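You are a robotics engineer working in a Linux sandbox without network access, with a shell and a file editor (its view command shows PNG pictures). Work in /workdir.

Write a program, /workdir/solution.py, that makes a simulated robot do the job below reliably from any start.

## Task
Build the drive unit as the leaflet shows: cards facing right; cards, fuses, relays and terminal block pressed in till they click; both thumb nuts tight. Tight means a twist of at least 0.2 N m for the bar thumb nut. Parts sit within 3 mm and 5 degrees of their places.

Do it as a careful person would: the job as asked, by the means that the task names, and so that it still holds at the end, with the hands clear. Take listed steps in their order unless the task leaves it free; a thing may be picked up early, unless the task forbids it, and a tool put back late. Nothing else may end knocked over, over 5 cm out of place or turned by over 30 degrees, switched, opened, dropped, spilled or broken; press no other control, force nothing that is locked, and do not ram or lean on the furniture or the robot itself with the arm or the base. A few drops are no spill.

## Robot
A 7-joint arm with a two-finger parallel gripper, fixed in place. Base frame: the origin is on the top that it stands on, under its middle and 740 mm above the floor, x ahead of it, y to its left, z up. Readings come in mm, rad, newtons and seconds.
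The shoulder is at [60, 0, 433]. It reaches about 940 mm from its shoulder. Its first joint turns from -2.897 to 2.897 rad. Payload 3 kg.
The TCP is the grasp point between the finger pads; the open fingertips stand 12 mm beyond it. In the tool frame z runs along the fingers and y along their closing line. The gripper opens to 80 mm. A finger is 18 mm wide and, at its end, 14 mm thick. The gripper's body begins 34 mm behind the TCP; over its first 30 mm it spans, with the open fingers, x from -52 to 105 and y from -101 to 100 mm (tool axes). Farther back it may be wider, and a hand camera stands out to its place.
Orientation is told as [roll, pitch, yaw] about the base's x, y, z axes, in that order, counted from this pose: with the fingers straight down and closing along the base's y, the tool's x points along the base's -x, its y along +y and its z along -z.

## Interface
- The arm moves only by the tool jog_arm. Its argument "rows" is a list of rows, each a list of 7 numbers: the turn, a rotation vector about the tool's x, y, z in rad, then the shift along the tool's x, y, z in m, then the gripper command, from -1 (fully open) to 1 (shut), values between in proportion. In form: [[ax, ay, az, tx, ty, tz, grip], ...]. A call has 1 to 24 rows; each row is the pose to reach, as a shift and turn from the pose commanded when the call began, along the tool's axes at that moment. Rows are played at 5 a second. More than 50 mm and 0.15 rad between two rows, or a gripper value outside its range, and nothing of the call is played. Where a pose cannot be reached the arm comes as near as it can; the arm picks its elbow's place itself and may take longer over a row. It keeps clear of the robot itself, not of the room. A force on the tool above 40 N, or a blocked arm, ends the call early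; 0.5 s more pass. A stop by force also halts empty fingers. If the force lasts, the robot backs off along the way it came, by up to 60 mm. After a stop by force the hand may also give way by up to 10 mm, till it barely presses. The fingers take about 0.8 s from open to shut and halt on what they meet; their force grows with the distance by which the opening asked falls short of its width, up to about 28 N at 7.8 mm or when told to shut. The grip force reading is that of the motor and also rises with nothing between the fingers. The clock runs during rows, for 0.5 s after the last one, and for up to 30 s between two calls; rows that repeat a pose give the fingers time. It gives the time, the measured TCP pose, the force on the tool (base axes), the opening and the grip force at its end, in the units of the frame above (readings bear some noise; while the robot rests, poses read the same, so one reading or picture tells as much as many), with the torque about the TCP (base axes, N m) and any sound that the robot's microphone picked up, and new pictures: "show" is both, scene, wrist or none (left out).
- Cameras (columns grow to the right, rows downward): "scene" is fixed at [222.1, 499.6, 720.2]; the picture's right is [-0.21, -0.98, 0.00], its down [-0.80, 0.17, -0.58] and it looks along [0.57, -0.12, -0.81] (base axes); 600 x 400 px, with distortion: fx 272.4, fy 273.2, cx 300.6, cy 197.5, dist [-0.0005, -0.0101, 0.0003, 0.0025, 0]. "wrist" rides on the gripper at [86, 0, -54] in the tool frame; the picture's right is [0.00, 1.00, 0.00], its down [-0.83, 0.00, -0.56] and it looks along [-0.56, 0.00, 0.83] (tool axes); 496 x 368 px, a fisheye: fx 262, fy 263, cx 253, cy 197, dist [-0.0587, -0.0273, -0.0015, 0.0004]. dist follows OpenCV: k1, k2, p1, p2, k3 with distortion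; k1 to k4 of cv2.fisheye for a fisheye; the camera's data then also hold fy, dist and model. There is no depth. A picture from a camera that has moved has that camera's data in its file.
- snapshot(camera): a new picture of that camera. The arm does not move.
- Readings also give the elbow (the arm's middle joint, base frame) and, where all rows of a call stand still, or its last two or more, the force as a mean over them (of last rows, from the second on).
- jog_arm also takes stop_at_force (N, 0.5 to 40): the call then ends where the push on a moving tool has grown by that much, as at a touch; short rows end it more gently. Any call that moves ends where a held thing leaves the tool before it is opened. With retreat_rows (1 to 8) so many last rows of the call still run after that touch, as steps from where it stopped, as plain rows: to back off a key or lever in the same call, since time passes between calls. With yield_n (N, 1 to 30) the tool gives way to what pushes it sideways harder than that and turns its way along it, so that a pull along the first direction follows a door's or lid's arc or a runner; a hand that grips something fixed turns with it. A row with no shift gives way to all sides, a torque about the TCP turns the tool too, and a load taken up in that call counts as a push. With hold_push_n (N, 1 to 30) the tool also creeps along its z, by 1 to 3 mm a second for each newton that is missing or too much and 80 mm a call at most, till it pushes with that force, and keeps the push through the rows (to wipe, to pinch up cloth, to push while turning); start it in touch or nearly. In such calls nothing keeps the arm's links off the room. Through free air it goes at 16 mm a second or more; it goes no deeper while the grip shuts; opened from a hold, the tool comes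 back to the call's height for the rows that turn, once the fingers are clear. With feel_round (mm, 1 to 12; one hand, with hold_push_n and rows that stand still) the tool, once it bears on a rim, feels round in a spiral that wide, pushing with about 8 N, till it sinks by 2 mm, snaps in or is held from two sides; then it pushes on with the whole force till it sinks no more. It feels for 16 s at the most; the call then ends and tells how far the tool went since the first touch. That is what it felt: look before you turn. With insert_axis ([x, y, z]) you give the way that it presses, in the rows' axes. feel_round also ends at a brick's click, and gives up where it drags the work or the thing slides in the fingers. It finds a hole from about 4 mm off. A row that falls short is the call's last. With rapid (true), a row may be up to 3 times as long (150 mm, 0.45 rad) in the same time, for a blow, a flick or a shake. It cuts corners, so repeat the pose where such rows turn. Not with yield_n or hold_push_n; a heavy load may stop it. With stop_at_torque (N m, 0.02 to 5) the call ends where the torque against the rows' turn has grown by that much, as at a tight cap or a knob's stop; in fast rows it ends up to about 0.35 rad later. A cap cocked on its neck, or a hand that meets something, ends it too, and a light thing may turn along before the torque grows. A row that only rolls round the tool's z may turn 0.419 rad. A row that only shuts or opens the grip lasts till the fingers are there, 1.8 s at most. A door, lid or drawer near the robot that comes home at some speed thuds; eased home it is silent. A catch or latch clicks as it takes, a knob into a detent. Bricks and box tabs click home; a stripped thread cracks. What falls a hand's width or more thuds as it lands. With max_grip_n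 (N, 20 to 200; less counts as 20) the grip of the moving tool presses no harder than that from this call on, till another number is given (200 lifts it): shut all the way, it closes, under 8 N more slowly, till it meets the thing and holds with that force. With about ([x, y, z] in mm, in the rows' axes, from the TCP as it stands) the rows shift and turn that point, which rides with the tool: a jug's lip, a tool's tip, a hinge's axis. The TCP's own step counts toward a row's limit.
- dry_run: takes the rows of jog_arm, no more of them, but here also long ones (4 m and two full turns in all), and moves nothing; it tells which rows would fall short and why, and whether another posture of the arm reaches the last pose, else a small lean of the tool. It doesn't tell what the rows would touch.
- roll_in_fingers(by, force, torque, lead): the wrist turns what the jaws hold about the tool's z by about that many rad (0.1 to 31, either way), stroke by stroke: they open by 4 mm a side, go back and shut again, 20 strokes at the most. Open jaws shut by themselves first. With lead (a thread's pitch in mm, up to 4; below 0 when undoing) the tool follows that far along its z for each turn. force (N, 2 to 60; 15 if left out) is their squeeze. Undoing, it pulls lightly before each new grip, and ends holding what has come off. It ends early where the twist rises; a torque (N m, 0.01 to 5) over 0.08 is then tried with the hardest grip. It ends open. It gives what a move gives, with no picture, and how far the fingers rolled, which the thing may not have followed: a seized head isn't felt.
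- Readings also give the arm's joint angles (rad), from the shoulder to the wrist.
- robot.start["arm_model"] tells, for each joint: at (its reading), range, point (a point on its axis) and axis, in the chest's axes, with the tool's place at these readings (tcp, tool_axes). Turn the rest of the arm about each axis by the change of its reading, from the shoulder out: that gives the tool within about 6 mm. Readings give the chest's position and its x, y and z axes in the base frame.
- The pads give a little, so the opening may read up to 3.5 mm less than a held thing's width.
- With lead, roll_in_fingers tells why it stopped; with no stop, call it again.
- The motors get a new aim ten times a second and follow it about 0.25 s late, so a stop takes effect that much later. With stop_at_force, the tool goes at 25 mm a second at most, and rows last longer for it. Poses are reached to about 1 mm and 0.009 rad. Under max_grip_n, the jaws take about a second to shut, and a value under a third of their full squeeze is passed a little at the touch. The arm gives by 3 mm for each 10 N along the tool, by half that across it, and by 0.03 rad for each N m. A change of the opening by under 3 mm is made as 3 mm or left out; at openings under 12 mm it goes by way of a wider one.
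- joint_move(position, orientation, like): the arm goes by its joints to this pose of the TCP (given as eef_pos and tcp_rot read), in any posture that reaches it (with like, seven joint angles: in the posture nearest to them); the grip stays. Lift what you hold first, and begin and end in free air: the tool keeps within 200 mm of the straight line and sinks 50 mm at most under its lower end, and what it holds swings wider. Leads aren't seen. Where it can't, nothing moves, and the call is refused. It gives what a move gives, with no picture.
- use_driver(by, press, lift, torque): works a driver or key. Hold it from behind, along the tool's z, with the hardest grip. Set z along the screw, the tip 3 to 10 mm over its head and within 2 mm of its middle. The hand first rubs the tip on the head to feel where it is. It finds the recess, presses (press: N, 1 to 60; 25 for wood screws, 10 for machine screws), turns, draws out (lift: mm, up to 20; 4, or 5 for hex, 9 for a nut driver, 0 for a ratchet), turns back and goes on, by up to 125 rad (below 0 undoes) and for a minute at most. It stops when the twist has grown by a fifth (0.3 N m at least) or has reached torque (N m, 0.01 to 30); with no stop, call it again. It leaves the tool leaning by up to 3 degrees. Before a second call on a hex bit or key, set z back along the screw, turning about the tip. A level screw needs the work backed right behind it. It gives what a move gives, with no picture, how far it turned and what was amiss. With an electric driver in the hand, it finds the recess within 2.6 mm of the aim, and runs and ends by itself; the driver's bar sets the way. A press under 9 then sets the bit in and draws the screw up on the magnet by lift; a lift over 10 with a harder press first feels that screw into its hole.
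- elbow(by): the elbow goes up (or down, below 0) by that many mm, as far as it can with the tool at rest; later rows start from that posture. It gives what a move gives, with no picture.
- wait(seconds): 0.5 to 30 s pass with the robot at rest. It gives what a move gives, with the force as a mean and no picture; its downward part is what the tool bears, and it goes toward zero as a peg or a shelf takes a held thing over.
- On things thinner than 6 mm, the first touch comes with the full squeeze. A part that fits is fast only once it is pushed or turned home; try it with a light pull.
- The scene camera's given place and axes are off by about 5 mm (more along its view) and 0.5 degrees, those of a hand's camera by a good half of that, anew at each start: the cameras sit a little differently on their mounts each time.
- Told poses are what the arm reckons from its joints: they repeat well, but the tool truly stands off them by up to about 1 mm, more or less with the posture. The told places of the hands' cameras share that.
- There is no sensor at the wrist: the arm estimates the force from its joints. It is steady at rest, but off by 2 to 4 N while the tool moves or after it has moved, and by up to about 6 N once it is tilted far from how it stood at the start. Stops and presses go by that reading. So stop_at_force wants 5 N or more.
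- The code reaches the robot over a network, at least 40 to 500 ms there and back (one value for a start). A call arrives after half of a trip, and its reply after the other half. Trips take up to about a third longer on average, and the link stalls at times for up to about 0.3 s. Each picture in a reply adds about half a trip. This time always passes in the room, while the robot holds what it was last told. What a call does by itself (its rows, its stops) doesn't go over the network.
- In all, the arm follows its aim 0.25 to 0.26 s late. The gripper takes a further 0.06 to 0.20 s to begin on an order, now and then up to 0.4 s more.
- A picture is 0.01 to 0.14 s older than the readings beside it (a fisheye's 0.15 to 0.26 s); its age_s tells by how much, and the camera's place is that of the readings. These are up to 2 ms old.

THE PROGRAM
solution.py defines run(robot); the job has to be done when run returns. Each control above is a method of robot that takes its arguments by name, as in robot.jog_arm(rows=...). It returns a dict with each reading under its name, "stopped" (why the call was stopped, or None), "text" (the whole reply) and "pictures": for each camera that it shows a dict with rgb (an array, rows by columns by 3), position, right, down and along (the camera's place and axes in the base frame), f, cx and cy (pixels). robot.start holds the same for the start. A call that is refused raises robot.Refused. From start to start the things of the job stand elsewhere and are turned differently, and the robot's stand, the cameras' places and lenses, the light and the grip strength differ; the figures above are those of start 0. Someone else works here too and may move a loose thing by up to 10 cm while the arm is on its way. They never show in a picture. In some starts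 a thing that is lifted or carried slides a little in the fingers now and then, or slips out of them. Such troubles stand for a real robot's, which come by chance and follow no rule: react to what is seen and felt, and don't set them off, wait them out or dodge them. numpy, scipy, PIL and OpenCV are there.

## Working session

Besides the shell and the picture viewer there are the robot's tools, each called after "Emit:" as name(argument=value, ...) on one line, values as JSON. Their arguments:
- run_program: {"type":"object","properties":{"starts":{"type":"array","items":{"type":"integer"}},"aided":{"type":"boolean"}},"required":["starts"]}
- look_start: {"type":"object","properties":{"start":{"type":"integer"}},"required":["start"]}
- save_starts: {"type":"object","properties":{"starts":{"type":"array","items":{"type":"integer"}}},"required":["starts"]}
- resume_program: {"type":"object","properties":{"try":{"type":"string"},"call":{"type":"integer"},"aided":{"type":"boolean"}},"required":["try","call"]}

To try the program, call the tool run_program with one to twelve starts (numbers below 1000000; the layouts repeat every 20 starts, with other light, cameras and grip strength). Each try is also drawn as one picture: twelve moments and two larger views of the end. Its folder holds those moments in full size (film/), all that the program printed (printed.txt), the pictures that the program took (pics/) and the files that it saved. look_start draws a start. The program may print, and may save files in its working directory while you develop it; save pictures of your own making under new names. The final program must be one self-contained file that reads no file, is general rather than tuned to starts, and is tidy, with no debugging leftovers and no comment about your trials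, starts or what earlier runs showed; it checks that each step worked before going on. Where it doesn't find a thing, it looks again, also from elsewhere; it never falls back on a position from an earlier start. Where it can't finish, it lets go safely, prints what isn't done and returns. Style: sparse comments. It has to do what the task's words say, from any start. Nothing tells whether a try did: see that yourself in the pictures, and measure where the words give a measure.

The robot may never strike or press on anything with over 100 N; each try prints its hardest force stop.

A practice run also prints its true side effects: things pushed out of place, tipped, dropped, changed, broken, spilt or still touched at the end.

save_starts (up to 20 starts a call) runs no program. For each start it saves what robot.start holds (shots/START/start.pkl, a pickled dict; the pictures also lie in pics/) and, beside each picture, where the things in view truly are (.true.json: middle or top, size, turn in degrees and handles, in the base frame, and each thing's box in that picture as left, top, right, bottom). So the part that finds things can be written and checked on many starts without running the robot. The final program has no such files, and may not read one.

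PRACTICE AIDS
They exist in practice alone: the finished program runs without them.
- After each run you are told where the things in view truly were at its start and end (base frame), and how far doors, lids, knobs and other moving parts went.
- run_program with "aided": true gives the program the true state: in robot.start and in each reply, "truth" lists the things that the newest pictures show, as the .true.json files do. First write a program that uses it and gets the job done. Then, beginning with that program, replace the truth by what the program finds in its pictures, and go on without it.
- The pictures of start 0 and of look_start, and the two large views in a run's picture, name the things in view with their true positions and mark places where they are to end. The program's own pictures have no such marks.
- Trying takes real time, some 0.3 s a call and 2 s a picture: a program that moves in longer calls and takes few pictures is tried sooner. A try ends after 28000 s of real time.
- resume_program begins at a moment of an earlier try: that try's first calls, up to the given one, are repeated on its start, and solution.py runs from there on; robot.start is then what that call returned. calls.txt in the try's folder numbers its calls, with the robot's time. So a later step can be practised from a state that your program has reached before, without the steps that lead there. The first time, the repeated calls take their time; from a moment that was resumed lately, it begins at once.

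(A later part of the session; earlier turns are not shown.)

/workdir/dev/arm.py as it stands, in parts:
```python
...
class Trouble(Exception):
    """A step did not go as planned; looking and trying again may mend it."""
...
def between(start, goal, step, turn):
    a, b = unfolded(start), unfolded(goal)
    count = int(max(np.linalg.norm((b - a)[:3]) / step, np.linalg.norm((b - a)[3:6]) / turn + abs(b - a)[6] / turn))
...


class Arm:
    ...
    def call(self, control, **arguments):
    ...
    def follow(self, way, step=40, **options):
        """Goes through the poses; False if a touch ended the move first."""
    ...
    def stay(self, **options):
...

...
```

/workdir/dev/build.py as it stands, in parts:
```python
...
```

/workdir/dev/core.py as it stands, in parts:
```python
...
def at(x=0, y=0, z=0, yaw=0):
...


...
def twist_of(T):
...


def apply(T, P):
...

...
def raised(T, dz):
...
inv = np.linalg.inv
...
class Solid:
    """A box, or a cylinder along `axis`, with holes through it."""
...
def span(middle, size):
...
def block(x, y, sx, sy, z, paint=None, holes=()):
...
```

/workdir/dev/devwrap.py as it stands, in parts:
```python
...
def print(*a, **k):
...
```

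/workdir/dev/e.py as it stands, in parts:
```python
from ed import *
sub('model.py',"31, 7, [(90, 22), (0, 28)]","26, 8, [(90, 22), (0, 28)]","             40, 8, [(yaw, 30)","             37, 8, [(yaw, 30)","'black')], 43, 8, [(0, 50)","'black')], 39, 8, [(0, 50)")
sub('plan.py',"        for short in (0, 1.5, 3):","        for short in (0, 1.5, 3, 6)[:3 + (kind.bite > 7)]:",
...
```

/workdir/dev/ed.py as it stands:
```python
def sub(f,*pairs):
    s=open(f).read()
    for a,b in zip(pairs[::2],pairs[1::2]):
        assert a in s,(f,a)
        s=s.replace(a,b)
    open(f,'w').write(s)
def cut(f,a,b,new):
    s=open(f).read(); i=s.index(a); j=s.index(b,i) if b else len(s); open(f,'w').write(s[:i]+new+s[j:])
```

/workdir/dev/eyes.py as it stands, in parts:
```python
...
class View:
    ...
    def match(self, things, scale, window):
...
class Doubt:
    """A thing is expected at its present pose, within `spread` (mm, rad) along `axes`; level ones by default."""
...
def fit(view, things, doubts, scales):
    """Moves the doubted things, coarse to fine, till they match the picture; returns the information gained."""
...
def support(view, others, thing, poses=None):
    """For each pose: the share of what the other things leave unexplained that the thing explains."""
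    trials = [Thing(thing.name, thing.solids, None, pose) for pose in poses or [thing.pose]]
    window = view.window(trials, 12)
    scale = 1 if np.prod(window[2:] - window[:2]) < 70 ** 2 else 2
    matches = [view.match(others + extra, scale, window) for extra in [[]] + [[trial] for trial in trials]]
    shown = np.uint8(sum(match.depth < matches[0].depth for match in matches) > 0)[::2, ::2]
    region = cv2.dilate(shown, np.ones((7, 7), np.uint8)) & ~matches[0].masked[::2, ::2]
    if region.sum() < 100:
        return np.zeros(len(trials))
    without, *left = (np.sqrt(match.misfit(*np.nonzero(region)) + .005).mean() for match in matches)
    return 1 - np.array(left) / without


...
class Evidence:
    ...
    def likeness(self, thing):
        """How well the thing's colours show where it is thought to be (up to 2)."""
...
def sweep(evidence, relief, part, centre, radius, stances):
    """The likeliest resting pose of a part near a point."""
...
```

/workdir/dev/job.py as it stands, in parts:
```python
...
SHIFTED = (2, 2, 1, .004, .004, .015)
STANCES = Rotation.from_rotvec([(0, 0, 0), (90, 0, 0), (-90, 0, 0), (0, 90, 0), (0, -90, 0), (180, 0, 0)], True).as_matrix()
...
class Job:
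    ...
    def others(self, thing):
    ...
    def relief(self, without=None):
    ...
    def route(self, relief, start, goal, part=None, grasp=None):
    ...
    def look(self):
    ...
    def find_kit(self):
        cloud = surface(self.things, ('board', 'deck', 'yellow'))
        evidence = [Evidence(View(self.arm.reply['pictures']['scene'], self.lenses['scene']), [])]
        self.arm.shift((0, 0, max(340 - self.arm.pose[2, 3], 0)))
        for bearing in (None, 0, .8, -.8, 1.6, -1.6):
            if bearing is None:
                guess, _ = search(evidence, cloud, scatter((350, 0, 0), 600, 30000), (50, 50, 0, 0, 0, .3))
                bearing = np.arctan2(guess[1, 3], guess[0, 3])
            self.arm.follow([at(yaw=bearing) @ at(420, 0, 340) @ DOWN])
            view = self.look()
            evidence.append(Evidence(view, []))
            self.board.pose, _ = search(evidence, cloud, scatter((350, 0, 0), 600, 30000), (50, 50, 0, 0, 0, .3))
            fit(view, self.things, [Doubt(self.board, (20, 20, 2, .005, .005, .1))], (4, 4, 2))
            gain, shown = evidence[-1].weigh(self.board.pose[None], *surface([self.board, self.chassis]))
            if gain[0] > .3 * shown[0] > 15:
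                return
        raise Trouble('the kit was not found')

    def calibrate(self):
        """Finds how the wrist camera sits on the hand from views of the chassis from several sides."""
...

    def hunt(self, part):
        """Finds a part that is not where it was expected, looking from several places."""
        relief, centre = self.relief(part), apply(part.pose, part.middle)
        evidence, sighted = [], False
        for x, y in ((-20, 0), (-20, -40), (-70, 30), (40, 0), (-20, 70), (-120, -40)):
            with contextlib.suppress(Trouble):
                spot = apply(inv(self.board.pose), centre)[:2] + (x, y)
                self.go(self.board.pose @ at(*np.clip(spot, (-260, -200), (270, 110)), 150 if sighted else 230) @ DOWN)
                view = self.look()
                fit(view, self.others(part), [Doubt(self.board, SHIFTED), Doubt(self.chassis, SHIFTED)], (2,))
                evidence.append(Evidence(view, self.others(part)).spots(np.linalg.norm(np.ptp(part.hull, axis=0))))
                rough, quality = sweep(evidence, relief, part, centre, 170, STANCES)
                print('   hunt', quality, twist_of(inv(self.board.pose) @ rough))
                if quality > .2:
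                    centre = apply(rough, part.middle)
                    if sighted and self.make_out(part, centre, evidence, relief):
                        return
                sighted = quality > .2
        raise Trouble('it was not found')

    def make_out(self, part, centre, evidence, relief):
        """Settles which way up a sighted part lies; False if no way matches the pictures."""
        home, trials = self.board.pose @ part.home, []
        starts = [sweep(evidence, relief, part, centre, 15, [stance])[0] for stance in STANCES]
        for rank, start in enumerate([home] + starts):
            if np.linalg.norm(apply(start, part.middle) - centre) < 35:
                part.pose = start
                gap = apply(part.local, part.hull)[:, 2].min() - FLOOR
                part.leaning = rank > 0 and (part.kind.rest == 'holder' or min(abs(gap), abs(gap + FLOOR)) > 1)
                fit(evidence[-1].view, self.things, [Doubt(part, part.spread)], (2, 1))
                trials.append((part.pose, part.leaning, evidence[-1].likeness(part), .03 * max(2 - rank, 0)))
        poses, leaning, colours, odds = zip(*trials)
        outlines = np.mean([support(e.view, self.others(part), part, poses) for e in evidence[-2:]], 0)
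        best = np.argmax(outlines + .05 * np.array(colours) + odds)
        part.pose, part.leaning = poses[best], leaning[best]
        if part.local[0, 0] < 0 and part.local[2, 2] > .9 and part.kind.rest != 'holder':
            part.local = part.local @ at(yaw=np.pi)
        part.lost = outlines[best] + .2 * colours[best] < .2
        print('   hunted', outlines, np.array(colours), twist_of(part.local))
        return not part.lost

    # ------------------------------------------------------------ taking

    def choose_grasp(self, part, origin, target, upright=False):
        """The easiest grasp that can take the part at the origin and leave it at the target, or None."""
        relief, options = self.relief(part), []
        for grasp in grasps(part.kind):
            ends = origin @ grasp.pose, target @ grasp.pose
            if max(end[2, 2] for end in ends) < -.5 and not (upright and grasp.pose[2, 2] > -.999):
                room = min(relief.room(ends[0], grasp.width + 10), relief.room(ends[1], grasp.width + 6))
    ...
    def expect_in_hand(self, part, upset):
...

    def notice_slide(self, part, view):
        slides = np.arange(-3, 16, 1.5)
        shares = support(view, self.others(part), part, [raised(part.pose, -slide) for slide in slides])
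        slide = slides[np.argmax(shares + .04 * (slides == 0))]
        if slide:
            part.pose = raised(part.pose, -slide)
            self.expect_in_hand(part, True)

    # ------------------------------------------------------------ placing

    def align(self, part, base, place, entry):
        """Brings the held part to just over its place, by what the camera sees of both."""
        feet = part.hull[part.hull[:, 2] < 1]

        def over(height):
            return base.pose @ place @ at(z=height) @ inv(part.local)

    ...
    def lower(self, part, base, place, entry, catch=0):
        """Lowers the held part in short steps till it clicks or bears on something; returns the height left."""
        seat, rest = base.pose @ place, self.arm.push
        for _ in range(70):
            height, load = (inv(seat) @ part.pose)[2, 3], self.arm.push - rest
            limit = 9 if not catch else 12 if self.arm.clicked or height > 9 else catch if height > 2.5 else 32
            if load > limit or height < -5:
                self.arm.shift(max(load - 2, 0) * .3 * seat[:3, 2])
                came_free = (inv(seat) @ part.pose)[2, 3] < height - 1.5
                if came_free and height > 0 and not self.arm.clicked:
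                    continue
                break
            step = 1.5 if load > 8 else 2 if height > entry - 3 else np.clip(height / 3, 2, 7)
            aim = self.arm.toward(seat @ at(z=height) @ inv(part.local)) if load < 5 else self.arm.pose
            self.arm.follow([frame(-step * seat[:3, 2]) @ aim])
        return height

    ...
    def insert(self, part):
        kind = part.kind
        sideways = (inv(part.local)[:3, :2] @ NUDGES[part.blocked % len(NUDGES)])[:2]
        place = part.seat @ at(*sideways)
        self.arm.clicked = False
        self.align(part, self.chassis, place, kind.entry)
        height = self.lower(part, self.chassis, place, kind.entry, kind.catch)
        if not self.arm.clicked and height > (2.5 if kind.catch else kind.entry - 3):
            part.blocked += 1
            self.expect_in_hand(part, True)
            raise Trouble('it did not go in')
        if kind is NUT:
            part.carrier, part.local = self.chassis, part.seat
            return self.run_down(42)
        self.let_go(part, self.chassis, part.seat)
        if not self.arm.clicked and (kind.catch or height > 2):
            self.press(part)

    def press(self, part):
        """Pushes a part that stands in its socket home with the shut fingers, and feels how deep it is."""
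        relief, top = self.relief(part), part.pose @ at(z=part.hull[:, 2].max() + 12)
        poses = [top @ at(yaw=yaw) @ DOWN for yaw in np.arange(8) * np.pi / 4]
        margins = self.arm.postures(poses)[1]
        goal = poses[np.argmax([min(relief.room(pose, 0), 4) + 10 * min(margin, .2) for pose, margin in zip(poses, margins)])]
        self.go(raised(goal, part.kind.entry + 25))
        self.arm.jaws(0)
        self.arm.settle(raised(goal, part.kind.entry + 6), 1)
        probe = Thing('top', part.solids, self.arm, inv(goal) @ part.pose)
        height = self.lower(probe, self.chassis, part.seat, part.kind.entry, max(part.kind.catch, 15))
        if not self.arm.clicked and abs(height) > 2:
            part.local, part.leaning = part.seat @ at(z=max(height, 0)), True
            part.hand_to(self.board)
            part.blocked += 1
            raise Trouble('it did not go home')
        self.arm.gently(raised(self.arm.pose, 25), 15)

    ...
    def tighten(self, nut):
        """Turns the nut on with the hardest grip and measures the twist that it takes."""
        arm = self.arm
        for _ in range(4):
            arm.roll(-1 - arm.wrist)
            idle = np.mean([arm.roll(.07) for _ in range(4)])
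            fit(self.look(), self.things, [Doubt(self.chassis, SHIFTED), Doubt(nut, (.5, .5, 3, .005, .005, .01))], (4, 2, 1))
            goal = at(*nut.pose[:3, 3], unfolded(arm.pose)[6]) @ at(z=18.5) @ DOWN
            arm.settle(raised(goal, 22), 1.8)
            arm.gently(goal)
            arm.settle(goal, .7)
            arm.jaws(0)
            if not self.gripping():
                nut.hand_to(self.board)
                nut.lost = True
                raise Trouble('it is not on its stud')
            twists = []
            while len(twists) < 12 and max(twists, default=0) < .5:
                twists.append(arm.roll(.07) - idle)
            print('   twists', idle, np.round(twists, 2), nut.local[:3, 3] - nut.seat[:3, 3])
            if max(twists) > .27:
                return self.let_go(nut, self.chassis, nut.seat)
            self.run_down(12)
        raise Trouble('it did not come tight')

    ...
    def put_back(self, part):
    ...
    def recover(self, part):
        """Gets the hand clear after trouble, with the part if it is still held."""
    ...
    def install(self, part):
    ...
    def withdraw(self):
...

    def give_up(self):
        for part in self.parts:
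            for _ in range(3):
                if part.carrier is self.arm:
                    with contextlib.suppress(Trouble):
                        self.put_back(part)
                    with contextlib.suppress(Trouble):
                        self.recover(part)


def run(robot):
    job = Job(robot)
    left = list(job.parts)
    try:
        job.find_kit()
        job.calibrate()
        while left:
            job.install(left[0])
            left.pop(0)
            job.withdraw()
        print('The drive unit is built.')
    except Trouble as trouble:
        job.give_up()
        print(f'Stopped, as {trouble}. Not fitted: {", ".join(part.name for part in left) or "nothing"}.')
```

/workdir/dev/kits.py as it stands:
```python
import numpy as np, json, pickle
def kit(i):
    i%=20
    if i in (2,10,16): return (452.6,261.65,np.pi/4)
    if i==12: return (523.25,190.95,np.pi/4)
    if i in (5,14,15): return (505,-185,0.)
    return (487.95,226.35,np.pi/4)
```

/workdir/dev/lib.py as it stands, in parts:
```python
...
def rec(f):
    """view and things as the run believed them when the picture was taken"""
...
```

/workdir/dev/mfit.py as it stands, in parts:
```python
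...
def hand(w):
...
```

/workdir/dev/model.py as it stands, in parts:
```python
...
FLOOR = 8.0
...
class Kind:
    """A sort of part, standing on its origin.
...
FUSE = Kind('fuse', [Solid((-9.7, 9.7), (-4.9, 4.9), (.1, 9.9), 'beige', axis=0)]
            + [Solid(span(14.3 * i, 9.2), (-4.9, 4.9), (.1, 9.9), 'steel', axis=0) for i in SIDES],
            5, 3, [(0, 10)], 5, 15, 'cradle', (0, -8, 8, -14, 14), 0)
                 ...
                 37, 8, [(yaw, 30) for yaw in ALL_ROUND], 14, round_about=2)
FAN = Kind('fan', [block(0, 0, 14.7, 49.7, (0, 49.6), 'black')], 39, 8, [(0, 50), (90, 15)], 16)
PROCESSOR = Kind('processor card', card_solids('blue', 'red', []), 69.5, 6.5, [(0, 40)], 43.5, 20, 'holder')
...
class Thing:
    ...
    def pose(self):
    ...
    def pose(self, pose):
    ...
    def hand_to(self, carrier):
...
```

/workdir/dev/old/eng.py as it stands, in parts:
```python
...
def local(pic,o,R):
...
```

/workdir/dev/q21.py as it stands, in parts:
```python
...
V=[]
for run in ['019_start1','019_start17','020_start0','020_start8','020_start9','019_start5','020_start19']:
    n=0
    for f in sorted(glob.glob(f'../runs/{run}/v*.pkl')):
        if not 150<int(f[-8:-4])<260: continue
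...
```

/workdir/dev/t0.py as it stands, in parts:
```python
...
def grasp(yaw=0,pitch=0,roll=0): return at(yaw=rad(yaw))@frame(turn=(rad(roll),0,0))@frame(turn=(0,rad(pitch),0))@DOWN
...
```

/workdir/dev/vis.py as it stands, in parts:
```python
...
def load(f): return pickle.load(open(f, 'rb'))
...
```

View /workdir/pics/q8.png

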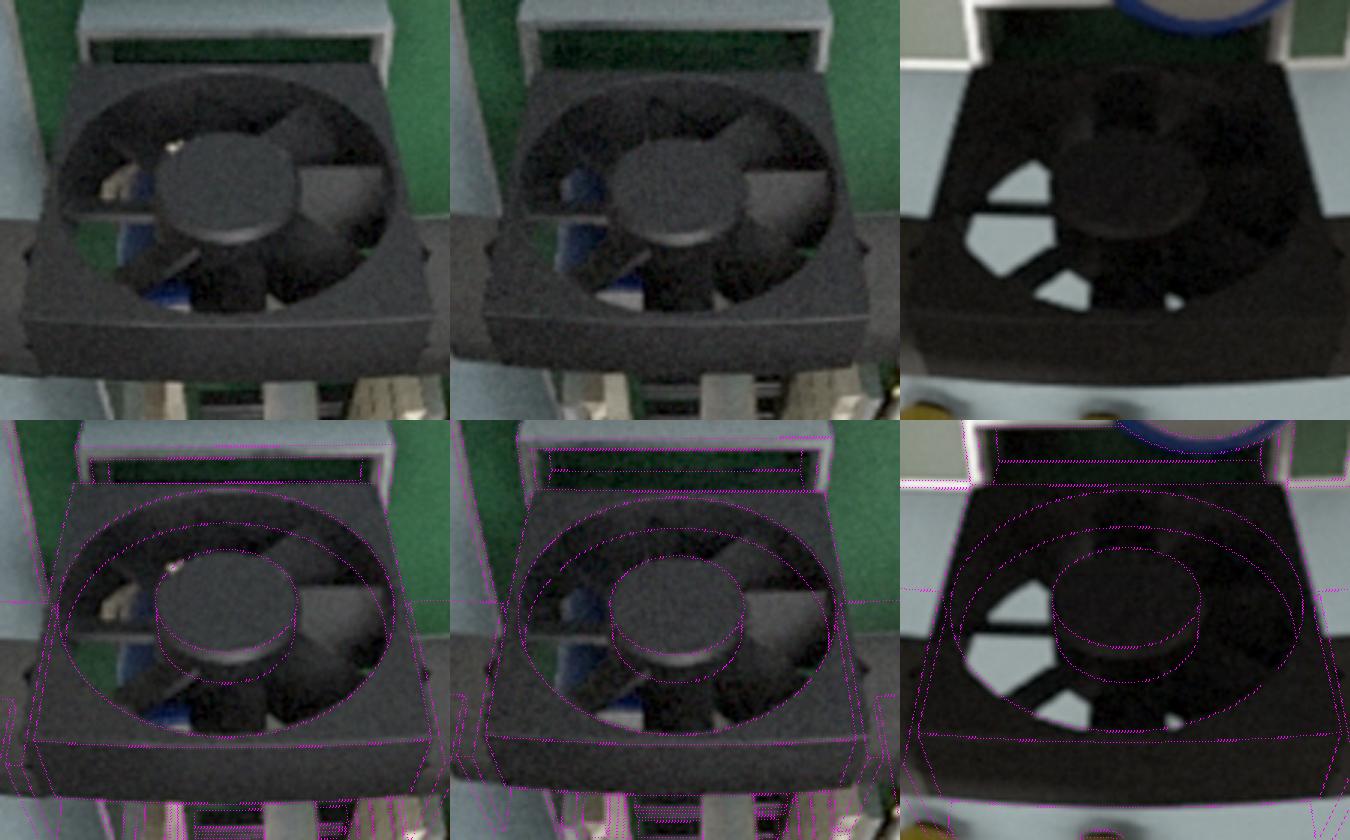

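```bash
cd /workdir/dev; export OMP_NUM_THREADS=1 OPENBLAS_NUM_THREADS=1; python3 - <<'E'
from ed import *
sub('eyes.py',"region = cv2.dilate(shown, np.ones((7, 7), np.uint8)) & ~matches[0].masked[::2, ::2]","region = cv2.dilate(shown, np.ones((7, 7), np.uint8)) & (sum(match.masked for match in matches) == 0)[::2, ::2]")
E
cat > q22.py <<'E'
from lib import *
import sys,glob
ring=lambda r,x,paint=None: Solid((-x,x),(-r,r),span(24.8,2*r),paint,axis=0)
M={'old':FAN.solids,'black':[block(0,0,14.7,49.7,(0,49.6),'black',[ring(23.2,7.35)]),ring(9.8,7,'black'),ring(23.2,.5,'black')],
'mask':[block(0,0,14.7,49.7,(0,49.6),'black',[ring(23.2,7.35)]),ring(9.8,7,'black'),ring(23.2,.5,'mask')]}
for run in ['019_start1','019_start17','020_start0','020_start8','020_start9','019_start5','020_start19','020_start13']:
    last=None
    for f in sorted(glob.glob(f'../runs/{run}/v*.pkl')):
        if not 150<int(f[-8:-4])<260: continue
        v,T=rec(f); p=T[8]
        if p.carrier is v.hand:
            for name,m in M.items():
                v,T=rec(last); p=T[8]; p.solids=m; 
                D=[Doubt(p,p.spread),Doubt(T[0],SHIFTED),Doubt(T[1],SHIFTED)]; fit(v,T,D[:1],(4,)); fit(v,T,D,(2,1)); s0=support(v,T[:8]+T[9:],p)[0]
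                v,T=rec(f); p=T[8]; p.solids=m; d=Doubt(p,(1,1.2,.6,.01,.04,.012),v.hand.pose)
                fit(v,T,[Doubt(T[1],SHIFTED),d],(4,2,1))
                s=support(v,T[:8]+T[9:],p,[raised(p.pose,-x) for x in np.arange(-3,16,1.5)])
                print(run[-7:],f'{name:6}',round(s0*100),(d.shift*U).round(1),(s*100).round().astype(int))
            break
        last=f
E
python3 q22.py
```

```text
_start1 old    55 [  0.   -1.3   0.1  -8.8 -21.8  -8.3] [-18 -10   0  -6  -8  -7  -8  -7  -8  -9  -8  -6  -6]
_start1 black  70 [ -0.   -1.5   0.1 -10.6 -15.6  -3.8] [10 21 34 25 20 15 13 14 14 13 11 10 11]
_start1 mask   81 [  0.1  -1.4   0.2  -9.4 -18.4  -6.6] [-7 18 46 24 13  7  3  1  0  0  0  0  1]
start17 old    55 [ -0.3  -0.6  -0.1  -2.7 -20.1  -2.2] [-14  -8   3  -3  -7  -9  -7  -5  -7  -9 -13 -13 -12]
start17 black  71 [ -0.2  -0.7  -0.1  -2.7 -20.4  -2.2] [ 9 20 33 25 19 14 13 14 14 13 11  9  8]
start17 mask   84 [ -0.2  -0.6  -0.1  -2.  -18.   -3.5] [ 1 20 49 30 18 11  9  8  8  7  0 -3 -5]
_start0 old    54 [  0.3   0.6  -0.6  -1.9 -26.8   0.1] [-27 -21 -12 -16 -12 -11 -13 -13 -16 -23 -26 -26 -25]
_start0 black  69 [  0.1   0.6  -0.4  -4.  -12.2   2.4] [ 3 15 30 23 19 14 11 11  9  5  2 -1 -1]
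_start0 mask   80 [  0.2   0.6  -0.5  -2.  -17.6  -0.8] [-11  13  41  25  17  13   9   6  -1  -7 -10 -13 -19]
_start8 old    51 [  0.2  -0.9   0.1  -6.  -12.9  -5.9] [-22 -16  -9  -8  -7  -6  -6  -6  -8  -9  -9  -8  -5]
_start8 black  66 [ 0.1 -1.   0.3 -4.2  0.3 -5.4] [ 7 19 32 27 23 18 16 15 13 12 11 10 13]
_start8 mask   79 [ 0.2 -1.   0.2 -6.2 -7.1 -4. ] [-14  14  44  29  18  13   9   8   7   7   8   8   9]
_start9 old    56 [ 0.1 -0.5  0.3 -1.  -2.1  4.1] [27 29 42 38 37 35 32 27 21 17 14 13 14]
_start9 black  73 [ 0.1 -0.5  0.3  1.4  2.   8.6] [39 43 56 49 47 41 37 32 27 24 20 18 18]
_start9 mask   81 [ 0.1 -0.5  0.3 -1.3  0.5  3.5] [36 40 72 61 58 51 41 31 22 17 15 15 15]
_start5 old    55 [0.4 0.9 0.4 2.2 0.7 6.1] [26 30 42 34 29 27 26 24 21 19 19 20 21]
_start5 black  70 [0.4 0.9 0.3 4.3 6.1 9. ] [43 46 57 47 39 35 33 30 26 25 25 25 25]
_start5 mask   79 [0.4 0.9 0.4 1.9 0.7 6.1] [34 42 71 49 32 27 24 19 14 13 13 12 13]
start19 old    54 [   2.9    0.7   -1.6    8.  -103.3   -6.1] [-48 -43 -34 -35 -30 -26 -18 -20 -16 -11 -10 -10 -10]
start19 black  73 [  0.1   0.   -1.2   1.2 -38.4  12. ] [-19  -9  -4  -2   3  10  18  32  28  24  18  12  11]
start19 mask   84 [   2.7    0.6   -1.6    5.3 -101.4   -6.1] [-103  -81  -48  -23    2   12   16   14   10   -1    0    0    3]
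start13 old    54 [ -0.   -1.1   0.   -5.4 -19.8  -2. ] [-10  -2   7   1  -5 -11 -12 -10 -10 -10 -13 -17 -17]
start13 black  71 [ 0.1 -1.3  0.3 -4.7 -9.2 -4.2] [12 21 31 21 14  8  8 11 12 14 11  8  6]
start13 mask   82 [  0.2  -1.3   0.2  -5.7 -16.5  -1.1] [  4  22  43  24  12   5   3   4   5   5  -1  -8 -12]
```

```bash
cd /workdir/runs; cat > ../dev/slides.py <<'E'
import re,glob,sys,numpy as np,collections
K=collections.defaultdict(list)
for f in sorted(sum((glob.glob(f'/workdir/runs/{p}*/log.txt') for p in sys.argv[1:]),[])):
    out=[];n=0;last=''
    for l in open(f):
        if re.match(r'\d+ ',l): last=l.split()[0]
        m=re.match(r'   like (.*?) \[(.*)\]',l)
        if m:
            a=np.array(m[2].split(),float)
            if len(a)==13:
                n+=1; K[m[1]].append((a.max(),a.max()-np.sort(a)[-3])); a[2]+=4
                if a.argmax()!=2: out.append((last,m[1][:5],float(a.argmax()-2)*1.5,int(a.max()),int(a[2]-4)))
    if out: print(f[14:],n,out)
for k,v in K.items(): v=np.array(v); print(k,len(v),'peak',np.percentile(v[:,0],[0,5,50,100]),'prominence',np.percentile(v[:,1],[0,5,50]))
E
python3 ../dev/slides.py 019 020; awk '/^=== part 6 /{f=1} /^=== part 7 /{f=0} f' 020_start19/log.txt | cut -c1-170 | sed -n 18,42p
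```

```text
020_start18/log.txt 37 [('301', 'axis ', 1.5, 40, 35)]
020_start19/log.txt 36 [('197', 'fan', 9.0, -7, -33), ('300', 'axis ', 7.5, 44, 6)]
020_start8/log.txt 40 [('195', 'fan', 3.0, -7, -14), ('198', 'fan', 13.5, -1, -18)]
fuse 68 peak [ 9.  12.  25.5 43. ] prominence [ 1.   4.  11.5]
relay 60 peak [38.  40.  54.5 62. ] prominence [3. 4. 8.]
terminal block 33 peak [42. 45. 52. 58.] prominence [10. 12. 17.]
capacitor 30 peak [31.  35.9 51.  61. ] prominence [ 7.    7.45 13.  ]
fan 35 peak [-44.   -7.9   5.   46. ] prominence [0.  0.7 8. ]
processor card 31 peak [26. 27. 37. 48.] prominence [2.  2.5 8. ]
axis card 152 peak [18.   32.55 44.   62.  ] prominence [2. 5. 9.]
clamp bar 30 peak [32.  34.8 46.  57. ] prominence [3. 3. 5.]
thumb nut 122 peak [25. 35. 54. 77.] prominence [ 8.   10.05 18.  ]
194 296s fetch.pick 3 seat [148.9  57.3  10.3  -7.5  -1.7   2. ] F [-0.8  0.7 -1.6] w 49.2 
195 298s align.go 11 seat [-0.3 -0.5 66.4 -2.5 -2.7  2. ] F [-1.3  0.3 -1.7] w 49.2 q [-0.   0.8  0.6  1.9 -0.7  0.6 -2.9] 
196 300s insert.align 4 seat [ 0.1  0.8 29.7  5.5 -3.7  1.9] F [-0.6 -0.7 -0.1] w 49.2 
197 301s look.look 1 seat [-0.   0.7 29.8  5.5 -3.7  1.9] F [-0.8 -0.7 -0.5] w 49.2 
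   fit chassis [ 0.  -0.5  2.3 -7.4 -1.7 -1.5] fan [ 0.1  0.2 -0.1  2.2 -3.   1.3] 0.3s
   like fan [-47 -40 -33 -33 -30 -24 -24 -10  -7  -7 -11 -14 -15]
   fit chassis [-0.4 -0.2  0.2 -1.8  1.7  0.9] fan [ 0.4  0.2  1.6  2.9 13.4  0.5] 0.5s
198 304s insert.align 1 seat [ 0.4  0.1 19.   2.8  5.6 -3.6] F [ 0.7 -0.4 -0. ] w 49.2 
199 304s look.look 1 seat [ 0.3  0.1 18.9  2.8  7.6 -3.6] F [ 0.8 -0.5 -0.1] w 49.2 
   fit chassis [ 0.5  0.3  0.2 -0.7  1.3 -0.9] fan [-0.   0.1  1.2 -2.8 -5.9 -3.6] 0.2s
   like fan [-15 -11  -3  -3   0  -2  -5  -5  -6  -7  -5  -5  -4]
   fit chassis [-0.4 -0.1 -0.1 -0.3 -0.   0.1] fan [  0.2   0.1   0.9  -4.9 -22.2  -4.2] 0.4s
200 306s insert.align 1 seat [ -0.5  -0.4  18.2  -4.2 -21.2  -9.4] F [ 0.1 -0.6 -1.3] w 49.2 
201 307s insert.align 1 seat [ -0.   -0.4  19.1  -4.1 -12.2   0.6] F [-0.1  1.2 -0.1] w 49.2 
202 308s insert.lower 1 seat [ -0.2  -0.2  16.8  -4.1 -12.2   0.6] F [ 0.   0.4 -0.7] w 49.2 
203 309s insert.lower 1 seat [-0.5 -0.4 15.3 -4.2 -3.2 -0.3] F [-0.3 -0.3 -0.2] w 49.2 
204 309s insert.lower 1 seat [ 0.5 -0.5 13.3 -5.2 -2.2 -0.3] F [-2.3  0.5  0.1] w 49.2 
205 310s insert.lower 1 seat [ 0.3  0.4 10.6  2.8 -2.2 -1.5] F [-1.1 -0.8  1.4] w 49.2 
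206 311s insert.lower 1 seat [ 0.1  0.3  7.1  2.8 -2.2 -1.5] F [-1.9 -1.3 -0.4] w 49.2 
207 312s insert.lower 1 seat [ 0.1  0.4  5.3  2.8 -2.2 -1.5] F [-0.5 -2.6  0.7] w 49.2 
208 313s insert.lower 1 seat [ 0.3  0.2  3.   2.8 -2.2 -1.5] F [-1.8 -0.5 -0.9] w 49.2 
209 314s insert.lower 1 seat [ 0.  -0.1  1.1 -7.2 -2.2 -1.2] F [-0.7 -1.1 -0.9] w 49.2 
210 314s insert.lower 1 seat [ 0.2  0.1  0.1  0.8 -2.2 -1.4] F [-2.4 -0.1  0.5] w 49.2 
211 315s insert.lower 1 seat [ 0.2  0.1  0.  -0.2 -0.2 -1.4] F [-4.5  0.5  5.8] w 49.2 
212 316s insert.lower 1 seat [ 0.3  0.1 -0.1 -0.2 -0.2 -1.4] F [-7.   0.8 10.4] w 49.2 
```

```bash
cd /workdir/dev; export OMP_NUM_THREADS=1 OPENBLAS_NUM_THREADS=1; python3 - <<'E'
from ed import *
sub('model.py',"FAN = Kind('fan', [block(0, 0, 14.7, 49.7, (0, 49.6), 'black')], 39, 8, [(0, 50), (90, 15)], 16)",
"""FAN = Kind('fan', [block(0, 0, 14.7, 49.7, (0, 49.6), 'black', [Solid((-7.4, 7.4), (-23.2, 23.2), (1.6, 48), axis=0)]),
                   Solid((-7, 7), (-9.8, 9.8), (15, 34.6), 'black', axis=0),
                   Solid((-.5, .5), (-23.2, 23.2), (1.6, 48), 'mask', axis=0)],
           39, 8, [(0, 50), (90, 15)], 16)""")
cut('job.py','    def notice_slide(','    # ------------------------------------------------------------ placing','''    def track(self, part, base, view):
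        """Refines where the base is and how the part sits in the fingers, in which it may have slid."""
        steady = self.grip_doubt
        fit(view, self.things, [Doubt(base, SHIFTED), steady], (4, 2, 1))
        fitted = part.pose
        slid = [raised(self.arm.pose @ steady.expected, -slide) for slide in np.arange(0, 16, 1.5)]
        best = np.argmax(support(view, self.others(part), part, slid))
        if best:
            part.pose = slid[best]
            self.expect_in_hand(part, True)
            fit(view, self.things, [Doubt(base, SHIFTED), self.grip_doubt], (2, 1))
            before, after = support(view, self.others(part), part, [fitted, part.pose])
            if after < max(before + .04, .1):
                part.pose, self.grip_doubt = fitted, steady

''')
sub('job.py',"""            view = self.look()
            fit(view, self.things, [Doubt(base, SHIFTED), self.grip_doubt], (2,) if attempt else (4, 2))
            self.notice_slide(part, view)
            fit(view, self.things, [Doubt(base, SHIFTED), self.grip_doubt], (1,))
""","""            self.track(part, base, self.look())
""")
E
cat > q23.py <<'E'
from lib import *
import sys,glob,collections
def job(f):
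    d=load(f); v,T=rec(f); j=Job.__new__(Job); j.things=T; j.board,j.chassis=T[:2]; j.parts=T[2:]; j.arm=v.hand; st=d['state']
    p=T[st['doubt'][0]]; j.grip_doubt=Doubt(p,np.ones(6)); j.grip_doubt.expected,j.grip_doubt.information=st['doubt'][1:]
    return j,p,v,d
if __name__=='__main__':
  R=collections.defaultdict(list)
  for run in sys.argv[1:]:
    seen=set()
    for f in sorted(glob.glob(f'../runs/{run}/v*.pkl')):
        d=load(f)
        if 'insert' not in d['who'] or d['state']['doubt'][0] in seen: continue
        k=d['state']['doubt'][0]; seen.add(k)
        if k in (3,5,11,12,13,17): continue
        out=[]
        for s in (0,2.2,5,10):
            j,p,v,d=job(f)
            if p.kind is FUSE and s>5: continue
            p.pose=raised(p.pose,s); j.grip_doubt.expected=p.local; D=j.grip_doubt
            j.track(p,j.chassis,v); rel=inv(j.chassis.pose@p.seat)@p.pose
            if s==0: ref=rel; out.append('slide!' if j.grip_doubt is not D else '-')
            else: out.append((rel-ref)[:3,3].round(1)); R[p.name,s].append(np.r_[abs(rel-ref)[:2,3].max(),abs(rel-ref)[2,3]])
        if out[0]!='-' or max(abs(o[:2]).max() for o in out[1:])>1: print(run,f[-9:-4],p.name,*out,flush=True)
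  for k,e in sorted(R.items()): e=np.array(e); print(k,'xy',np.median(e[:,0]).round(1),e[:,0].max().round(1),'z',np.median(e[:,1]).round(1),e[:,1].max().round(1))
E
(timeout 550 python3 q23.py 019_start1 019_start5 019_start11 019_start12 020_start8 > /tmp/a.txt 2>&1 &) ; timeout 550 python3 q23.py 019_start14 019_start17 020_start0 020_start19 020_start18 > /tmp/b.txt 2>&1; sleep 20; cat /tmp/a.txt /tmp/b.txt
```

```text
019_start1 v0023 fuse - [-2.3 -0.4  1.8] [-2.4 -0.1  1.6]
019_start1 v0079 relay - [-0.  -3.4  1.4] [-0.  -3.5  1.6] [-0.  -4.2  1.3]
019_start1 v0508 thumb nut - [ 0.1 -0.2  0.3] [-0.5  1.  -0.9] [-0.5  1.1 -1. ]
019_start5 v0023 fuse - [-2.1 -0.2  1.7] [-1.9 -0.2  1.3]
019_start5 v0079 relay - [ 0.3  2.4 -2. ] [-0.1 -0.3  0.4] [ 0.1  1.1 -0.1]
019_start11 v0023 fuse - [-2.9 -0.8  0.5] [-2.  -0.5 -0.4]
019_start11 v0112 relay - [-0.  -1.   1.3] [-0.1 -3.5  1.8] [-0.   0.3  0.7]
019_start11 v0537 thumb nut - [ 0.1 -0.3  0.2] [-0.6  0.8 -0.8] [-1.1  1.7 -1. ]
019_start12 v0023 fuse - [-2.1 -0.5  1.7] [-2.3 -0.2  1.5]
019_start12 v0095 relay slide! [0.1 1.9 0. ] [-0.  -0.1  0.1] [-0.1 -0.4  0.2]
019_start12 v0518 thumb nut - [ 0.1 -0.2  0.2] [-0.7  1.2 -1. ] [-0.7  1.2 -1. ]
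020_start8 v0023 fuse - [-2.2 -0.3  1.7] [-1.9 -0.2  1.3]
020_start8 v0082 relay - [-0.1 -0.5  0.8] [-0.1 -1.   1.8] [-0.1 -1.1  1.8]
020_start8 v0235 processor card - [-0.3 -1.2  1.6] [-0.7 -0.9  3.8] [-0.  0.  0.]
020_start8 v0500 thumb nut - [-0.3  0.1  0.2] [ 1.2 -0.5 -0.9] [ 1.2 -0.5 -0.9]
('axis card', 2.2) xy 0.1 0.5 z 0.7 2.0
('axis card', 5) xy 0.1 0.8 z 0.5 3.5
('axis card', 10) xy 0.1 0.4 z 0.5 1.5
('capacitor', 2.2) xy 0.1 0.9 z 0.1 0.7
('capacitor', 5) xy 0.1 0.2 z 0.1 0.2
('capacitor', 10) xy 0.2 0.6 z 0.1 0.3
('clamp bar', 2.2) xy 0.1 0.1 z 0.6 0.7
('clamp bar', 5) xy 0.1 0.1 z 1.3 1.4
('clamp bar', 10) xy 0.0 0.1 z 0.1 0.5
('fan', 2.2) xy 0.0 0.1 z 0.1 0.1
('fan', 5) xy 0.0 0.1 z 0.0 0.2
('fan', 10) xy 0.0 0.1 z 0.0 0.2
('fuse', 2.2) xy 2.2 2.9 z 1.7 1.8
('fuse', 5) xy 2.0 2.4 z 1.3 1.6
('processor card', 2.2) xy 0.3 1.2 z 1.5 1.6
('processor card', 5) xy 0.6 0.9 z 3.5 3.8
('processor card', 10) xy 0.2 0.3 z 0.5 1.2
('relay', 2.2) xy 1.9 3.4 z 1.3 2.0
('relay', 5) xy 1.0 3.5 z 1.6 1.8
('relay', 10) xy 1.1 4.2 z 0.7 1.8
('terminal block', 2.2) xy 0.3 0.4 z 0.2 0.3
('terminal block', 5) xy 0.1 0.3 z 0.0 0.1
('terminal block', 10) xy 0.1 0.3 z 0.1 0.1
('thumb nut', 2.2) xy 0.3 0.3 z 0.2 0.3
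('thumb nut', 5) xy 1.0 1.2 z 0.9 1.0
('thumb nut', 10) xy 1.2 1.7 z 1.0 1.0
019_start14 v0023 fuse - [-2.  -0.2  1.9] [-2.4 -0.2  2.1]
019_start14 v0498 thumb nut - [ 0.1 -0.2  0.2] [-0.7  1.3 -1.1] [-1.2  2.1 -1.4]
019_start17 v0023 fuse - [-2.1 -0.2  1.7] [-3.  -0.2  2.2]
019_start17 v0081 relay - [-0.1 -0.4  0.5] [-0.1 -1.1  1.8] [-0.1 -1.1  1.9]
020_start0 v0024 fuse - [-2.  -0.3  1.7] [-1.6 -0.2  1.1]
020_start0 v0078 relay slide! [-0.  -2.5  2.2] [ 0.  -1.3  0.4] [-0.  -1.3  0.4]
020_start0 v0227 processor card - [-0.3  0.4  1.6] [-0.7  2.1  3.9] [ 0.1  0.3 -0.5]
020_start19 v0025 fuse - [-2.1 -0.2  1.6] [-1.2 -0.   0.8]
020_start19 v0080 relay - [ 0.  -0.2  0.3] [ 0.1  0.2 -0.2] [ 0.1  1.5 -0.7]
020_start19 v0197 fan slide! [-0.  0. -0.] [-0.  -0.  -0.1] [0. 0. 0.]
020_start19 v0498 thumb nut - [ 0.1 -0.2  0.2] [-0.6  0.9 -0.9] [-1.4  2.3 -1.5]
020_start18 v0023 fuse - [-1.8 -0.1  1.7] [-0.6  0.   0.4]
020_start18 v0081 relay - [ 0.1 -1.   0.5] [ 0.1 -3.   1.2] [ 0.   0.8 -0.1]
020_start18 v0227 processor card - [-0.3 -0.   1.3] [-0.7 -0.1  3.1] [-2.4 -0.5 -2.8]
('axis card', 2.2) xy 0.2 0.5 z 1.0 1.6
('axis card', 5) xy 0.1 0.6 z 0.5 3.3
('axis card', 10) xy 0.1 0.2 z 0.4 0.7
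('capacitor', 2.2) xy 0.1 0.7 z 0.1 1.0
('capacitor', 5) xy 0.1 0.4 z 0.1 0.1
('capacitor', 10) xy 0.1 0.1 z 0.0 0.1
('clamp bar', 2.2) xy 0.0 0.1 z 0.5 0.8
('clamp bar', 5) xy 0.1 0.3 z 1.2 1.6
('clamp bar', 10) xy 0.0 0.0 z 0.1 0.1
('fan', 2.2) xy 0.0 0.1 z 0.1 0.2
('fan', 5) xy 0.0 0.1 z 0.1 0.3
('fan', 10) xy 0.1 0.1 z 0.0 0.3
('fuse', 2.2) xy 2.0 2.1 z 1.7 1.9
('fuse', 5) xy 1.6 3.0 z 1.1 2.2
('processor card', 2.2) xy 0.3 0.4 z 1.5 1.6
('processor card', 5) xy 0.7 2.1 z 3.1 3.9
('processor card', 10) xy 0.3 2.4 z 0.5 2.8
('relay', 2.2) xy 0.4 2.5 z 0.5 2.2
('relay', 5) xy 1.1 3.0 z 1.2 1.8
('relay', 10) xy 1.1 1.5 z 0.7 1.9
('terminal block', 2.2) xy 0.3 0.3 z 0.2 0.2
('terminal block', 5) xy 0.2 0.4 z 0.1 0.3
('terminal block', 10) xy 0.2 0.5 z 0.2 0.3
('thumb nut', 2.2) xy 0.2 0.3 z 0.2 0.3
('thumb nut', 5) xy 0.7 1.3 z 0.6 1.1
('thumb nut', 10) xy 0.7 2.3 z 0.6 1.5
```

```bash
cd /workdir/dev; export OMP_NUM_THREADS=1 OPENBLAS_NUM_THREADS=1; cat > q24.py <<'E'
from lib import *
import sys,glob
# true in-hand position against nominal, for all held views
import collections
R=collections.defaultdict(list)
for run in sys.argv[1:]:
    seen=set()
    for f in sorted(glob.glob(f'../runs/{run}/v*.pkl')):
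        d=load(f)
        if 'align' not in d['who'] or 'truth' not in d['r'] or not d['state'].get('doubt'): continue
        k=d['state']['doubt'][0]
        if (k,'insert' in d['who']) in seen: continue
        seen.add((k,'insert' in d['who'])); v,T=rec(f); p=T[k]
        c=apply(p.pose,p.middle); t=min([t for t in d['r']['truth'] if 'centre' in t],key=lambda t:np.linalg.norm(t['centre']-c))
        e=v.hand.pose[:3,:3].T@(t['centre']-c); R[p.name].append(e)
        if abs(e[2])>2.2: print(run,f[-9:-4],p.name,e.round(1),'tilt',t.get('tilt'),'toolz',v.hand.pose[:3,2].round(2))
for k,e in R.items(): e=np.array(e); e=e[abs(e[:,2])<2.2]; print(k,len(e),'mean',e.mean(0).round(1),'sd',e.std(0).round(1))
E
python3 q24.py $(cd ../runs; ls -d 016* 017* 018* 019* 020*)
```

```text
016_start2 v0227 processor card [-3.2  0.3  2.7] tilt 0 toolz [-0.42 -0.41 -0.81]
016_start2 v0310 axis card [-3.7  0.3  5.2] tilt 0 toolz [-0.35 -0.36 -0.86]
016_start5 v0109 relay [2.  0.1 6.9] tilt 0 toolz [ 0.    0.01 -1.  ]
018_start4 v0346 axis card [-2.6  0.1  3.7] tilt 1 toolz [-0.27 -0.26 -0.93]
020_start0 v0364 axis card [0.  0.3 4. ] tilt 1 toolz [-0.12 -0.11 -0.99]
020_start19 v0197 fan [ 1.5 -2.1  6.7] tilt 1 toolz [-0.01  0.   -1.  ]
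020_start19 v0300 axis card [-5.3  1.4  8.1] tilt 0 toolz [-0.35 -0.36 -0.87]
fuse 48 mean [-0.4  0.1 -0.1] sd [1.  0.5 0.5]
relay 43 mean [ 0.4 -0.1 -0.2] sd [0.9 0.4 0.4]
terminal block 22 mean [ 0.4  0.3 -0.1] sd [0.8 0.5 0.4]
capacitor 22 mean [ 0.4  0.2 -0.1] sd [0.9 0.5 0.5]
fan 21 mean [ 0.4 -0.  -0.4] sd [0.8 0.4 0.4]
processor card 21 mean [ 0.2  0.2 -0.5] sd [0.7 0.5 0.5]
axis card 106 mean [ 0.4  0.1 -0.3] sd [0.7 0.5 0.5]
clamp bar 22 mean [ 0.1  0.1 -0.3] sd [0.8 0.4 0.5]
thumb nut 81 mean [ 0.7  0.1 -0.5] sd [0.9 0.6 0.5]
```

```bash
cd /workdir/dev; export OMP_NUM_THREADS=1 OPENBLAS_NUM_THREADS=1; python3 - <<'E'
from ed import *
cut('job.py','    def track(','    # ------------------------------------------------------------ placing','''    def track(self, part, base, view):
        """Refines where the base is and how the part sits in the fingers, in which it may have slid down."""
        doubt, expected = self.grip_doubt, self.grip_doubt.expected
        fit(view, self.things, [Doubt(base, SHIFTED), doubt], (4, 2, 1))
        steady = part.pose
        part.local = at(y=(part.local - expected)[1, 3]) @ expected
        slid = [raised(part.pose, -slide) for slide in np.arange(0, 15, 1.2)]
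        best = np.argmax(support(view, self.others(part), part, slid))
        if best:
            part.pose = slid[best]
            doubt.expected = part.local
            fit(view, self.things, [Doubt(base, SHIFTED), doubt], (2, 1))
            before, after = support(view, self.others(part), part, [steady, part.pose])
            if after > max(before + .02, .1):
                return
        part.pose, doubt.expected = steady, expected

''')
sub('q23.py',"D=j.grip_doubt\n","D=j.grip_doubt.expected\n","j.grip_doubt is not D","j.grip_doubt.expected is not D","(0,2.2,5,10)","(0,3,5.4,10)","p.kind is FUSE and s>5","p.kind is FUSE and s>6")
E
(timeout 550 python3 q23.py 019_start1 019_start5 019_start11 019_start12 020_start8 > /tmp/a.txt 2>&1 &) ; timeout 550 python3 q23.py 019_start14 019_start17 020_start0 020_start19 020_start18 > /tmp/b.txt 2>&1; sleep 20; cat /tmp/a.txt /tmp/b.txt | grep -v "^('\(cap\|fan\|clamp\|term\)"
```

```text
019_start1 v0023 fuse - [-3.1 -0.5  2.4] [-0.7 -0.1  0.5]
019_start5 v0023 fuse - [-2.8 -0.2  2.3] [-0.6 -0.1  0.5]
019_start11 v0023 fuse - [-1.4 -0.6 -0.7] [-0.2 -0.4 -1.6]
019_start11 v0112 relay - [-0.  -1.2  1.5] [ 0.1  0.1 -0. ] [ 0.1 -0.   0.1]
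019_start12 v0023 fuse - [-2.8 -0.6  2.2] [-0.6 -0.2  0.5]
019_start12 v0095 relay - [-0.  -1.2  1.3] [-0.   0.  -0.1] [-0.1  0.  -0.1]
020_start8 v0023 fuse - [-3.  -0.4  2.3] [-0.6 -0.1  0.5]
('axis card', 3) xy 0.1 0.5 z 0.3 1.2
('axis card', 5.4) xy 0.1 0.6 z 0.2 1.2
('axis card', 10) xy 0.1 0.5 z 0.2 1.3
('fuse', 3) xy 2.8 3.1 z 2.3 2.4
('fuse', 5.4) xy 0.6 0.7 z 0.5 1.6
('processor card', 3) xy 0.3 0.8 z 1.5 2.2
('processor card', 5.4) xy 0.4 0.7 z 0.4 2.7
('processor card', 10) xy 0.5 0.8 z 0.3 0.5
('relay', 3) xy 0.9 1.2 z 1.3 1.5
('relay', 5.4) xy 0.1 0.2 z 0.1 0.2
('relay', 10) xy 0.1 0.1 z 0.1 0.1
('thumb nut', 3) xy 0.3 0.3 z 0.3 0.4
('thumb nut', 5.4) xy 0.0 0.6 z 0.0 0.4
('thumb nut', 10) xy 0.1 0.1 z 0.1 0.2
019_start14 v0023 fuse - [-2.7 -0.3  2.5] [-0.6 -0.1  0.6]
019_start17 v0023 fuse - [-2.8 -0.3  2.2] [-0.5 -0.1  0.4]
019_start17 v0081 relay - [-0.2 -1.5  1.4] [-0.1 -0.1  0.2] [-0.2 -0.1  0.1]
019_start17 v0250 processor card - [-0.4  1.1  2.1] [ 0.1  0.6 -0.4] [-0.   0.1  0.3]
020_start0 v0227 processor card - [-0.4  0.7  2.2] [-0.8  1.2  4.2] [-0.2  0.5  1.2]
020_start19 v0025 fuse - [-2.9 -0.2  2.1] [-0.6 -0.   0.4]
020_start19 v0197 fan slide! [ 0. -0.  0.] [ 0. -0.  0.] [1.1 0.1 1.8]
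020_start18 v0081 relay - [ 0.1 -1.1  0.7] [ 0.  -0.3  0.1] [ 0. -0. -0.]
020_start18 v0263 axis card - [-0.4  0.4  2. ] [-0.1  0.7  0.4] [-0.   1.2  0.3]
('axis card', 3) xy 0.2 0.7 z 0.8 2.0
('axis card', 5.4) xy 0.0 0.7 z 0.2 0.4
('axis card', 10) xy 0.0 1.2 z 0.1 0.3
('fuse', 3) xy 2.7 2.9 z 2.1 2.5
('fuse', 5.4) xy 0.6 0.6 z 0.5 0.6
('processor card', 3) xy 0.2 1.1 z 1.6 2.2
('processor card', 5.4) xy 0.2 1.2 z 0.4 4.2
('processor card', 10) xy 0.2 0.5 z 0.3 1.2
('relay', 3) xy 0.3 1.5 z 0.6 1.4
('relay', 5.4) xy 0.1 0.3 z 0.1 0.5
('relay', 10) xy 0.1 0.3 z 0.1 0.6
('thumb nut', 3) xy 0.3 0.4 z 0.3 0.4
('thumb nut', 5.4) xy 0.1 0.1 z 0.1 0.1
('thumb nut', 10) xy 0.1 0.4 z 0.0 0.4
```

```bash
cd /workdir/dev; python3 - <<'E'
from ed import *
sub('job.py',"if load > limit or height < -5:","if load > limit or height < -16:",
"""        if not self.arm.clicked and (kind.catch or height > 2):
            self.press(part)
""","""        if not self.arm.clicked and (kind.catch or height > 2):
            self.press(part)
        elif not self.arm.clicked:
            self.check_seat(part)

    def check_seat(self, part):
        view = self.look()
        fit(view, self.things, [Doubt(self.chassis, SHIFTED)], (2, 1))
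        seated, *proud = support(view, self.others(part), part, [raised(part.pose, z) for z in (0, 4, 8, 12)])
        if seated < max(*proud, .15):
            self.lose(part)
            raise Trouble('it does not sit in its place')
""",
"""                nut.hand_to(self.board)
                nut.lost = True
""","""                self.lose(nut)
""",
"""            part.hand_to(self.board)
            part.lost = True
""","""            self.lose(part)
""",
"""    def hunt(self, part):""","""    def lose(self, part):
        part.hand_to(self.board)
        part.lost = True

    def hunt(self, part):""")
cut('job.py','    def make_out(','    # ------------------------------------------------------------ taking','''    def make_out(self, part, centre, evidence, relief):
        """Settles which way up a sighted part lies; False if no way matches the pictures."""
        seat, trials = self.chassis.pose @ part.seat, []
        starts = [self.board.pose @ part.home, seat] + [sweep(evidence, relief, part, centre, 15, [stance])[0] for stance in STANCES]
        for rank, start in enumerate(starts):
            if np.linalg.norm(apply(start, part.middle) - centre) < 35:
                part.pose = start
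                gap = apply(part.local, part.hull)[:, 2].min() - FLOOR
                part.leaning = rank > 0 and (part.kind.rest == 'holder' or min(abs(gap), abs(gap + FLOOR)) > 1)
                fit(evidence[-1].view, self.things, [Doubt(part, part.spread)], (2, 1))
                trials.append((part.pose, part.leaning, evidence[-1].likeness(part), .06 if rank == 0 else .03 * (rank < 3)))
        poses, leaning, colours, odds = zip(*trials)
        outlines = np.mean([support(e.view, self.others(part), part, poses) for e in evidence[-2:]], 0)
        best = np.argmax(outlines + .05 * np.array(colours) + odds)
        part.pose, part.leaning = poses[best], leaning[best]
        part.lost = outlines[best] + .2 * colours[best] < .2
        if part.local[0, 0] < 0 and part.local[2, 2] > .9 and part.kind.rest != 'holder':
            part.local = part.local @ at(yaw=np.pi)
        if not part.lost and np.linalg.norm(apply(part.pose, part.middle) - apply(seat, part.middle)) < 3:
            part.carrier, part.local = self.chassis, part.seat
        print('   hunted', outlines, np.array(colours), twist_of(part.local))
        return not part.lost

''')
cut('job.py','    def give_up(','def run(robot)','''    def give_up(self, part):
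        for _ in range(3):
            if part.carrier is self.arm:
                with contextlib.suppress(Trouble):
                    self.put_back(part)
            with contextlib.suppress(Trouble):
                self.recover(part)


''')
cut('job.py','def run(robot)',None,'''def run(robot):
    job = Job(robot)
    left = list(job.parts)
    try:
        job.find_kit()
        job.calibrate()
        while left:
            job.install(left[0])
            left.pop(0)
            with contextlib.suppress(Trouble):
                job.withdraw()
        print('The drive unit is built.')
    except Trouble as trouble:
        job.give_up(left[0])
        print(f'Stopped, as {trouble}. Not fitted: {", ".join(part.name for part in left)}.')
''')
E
cat > x3.py <<'E'

# drop each listed part once at a row of its carry
_align, _inst2 = Job.align, Job.install
_done = set()
def align(j, part, base, place, entry):
    k = j.parts.index(part); a = j.arm
    if k in DROPS and k not in _done:
        _done.add(k)
        way = j.route(j.relief(part), a.pose, base.pose @ place @ at(z=entry + 50) @ inv(part.local), part, j.grasp)
        way = [pose for p, q in zip([a.pose] + way, way) for pose in between(p, q, 40, .125)[1:]]
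        n = DROPS[k] if DROPS[k] >= 1 else int(DROPS[k] * len(way)); n = min(n, len(way) - 1)
        if n > 20: a.follow(way[:n - 20]); way = way[n - 20:]; n = 20
        rows = a.rows(way[:n + 2])
        for r in rows[n:]: r[6] = 1 - (j.grasp.width + 8) / 40
        a.call('jog_arm', rows=rows); a.stay(); print(f'DROP {k} {part.name} at row {n} of {len(way)}')
        raise Trouble('it slipped out of the fingers')
    return _align(j, part, base, place, entry)
def install2(j, part):
    try: _inst2(j, part)
    except Trouble as t:
        print(f'FAILED {j.parts.index(part)} {t}'); j.give_up(part)
Job.align, Job.install = align, install2
_run2 = run
def run(robot):
    global DROPS
    import zlib
    r = np.random.default_rng(zlib.crc32(robot.start['pictures']['scene']['rgb'].tobytes()))
    DROPS = {k: MODE(r) for k in WHICH}
    _run2(robot)
E
cat x3.py > x4.py; echo "WHICH = [0,1,2,3,4,5,6,7,8,10,12,13,14,15]; MODE = lambda r: int(r.integers(1, 5))" >> x4.py; python3 build.py extra=x4.py
```

```text
1490 lines
```

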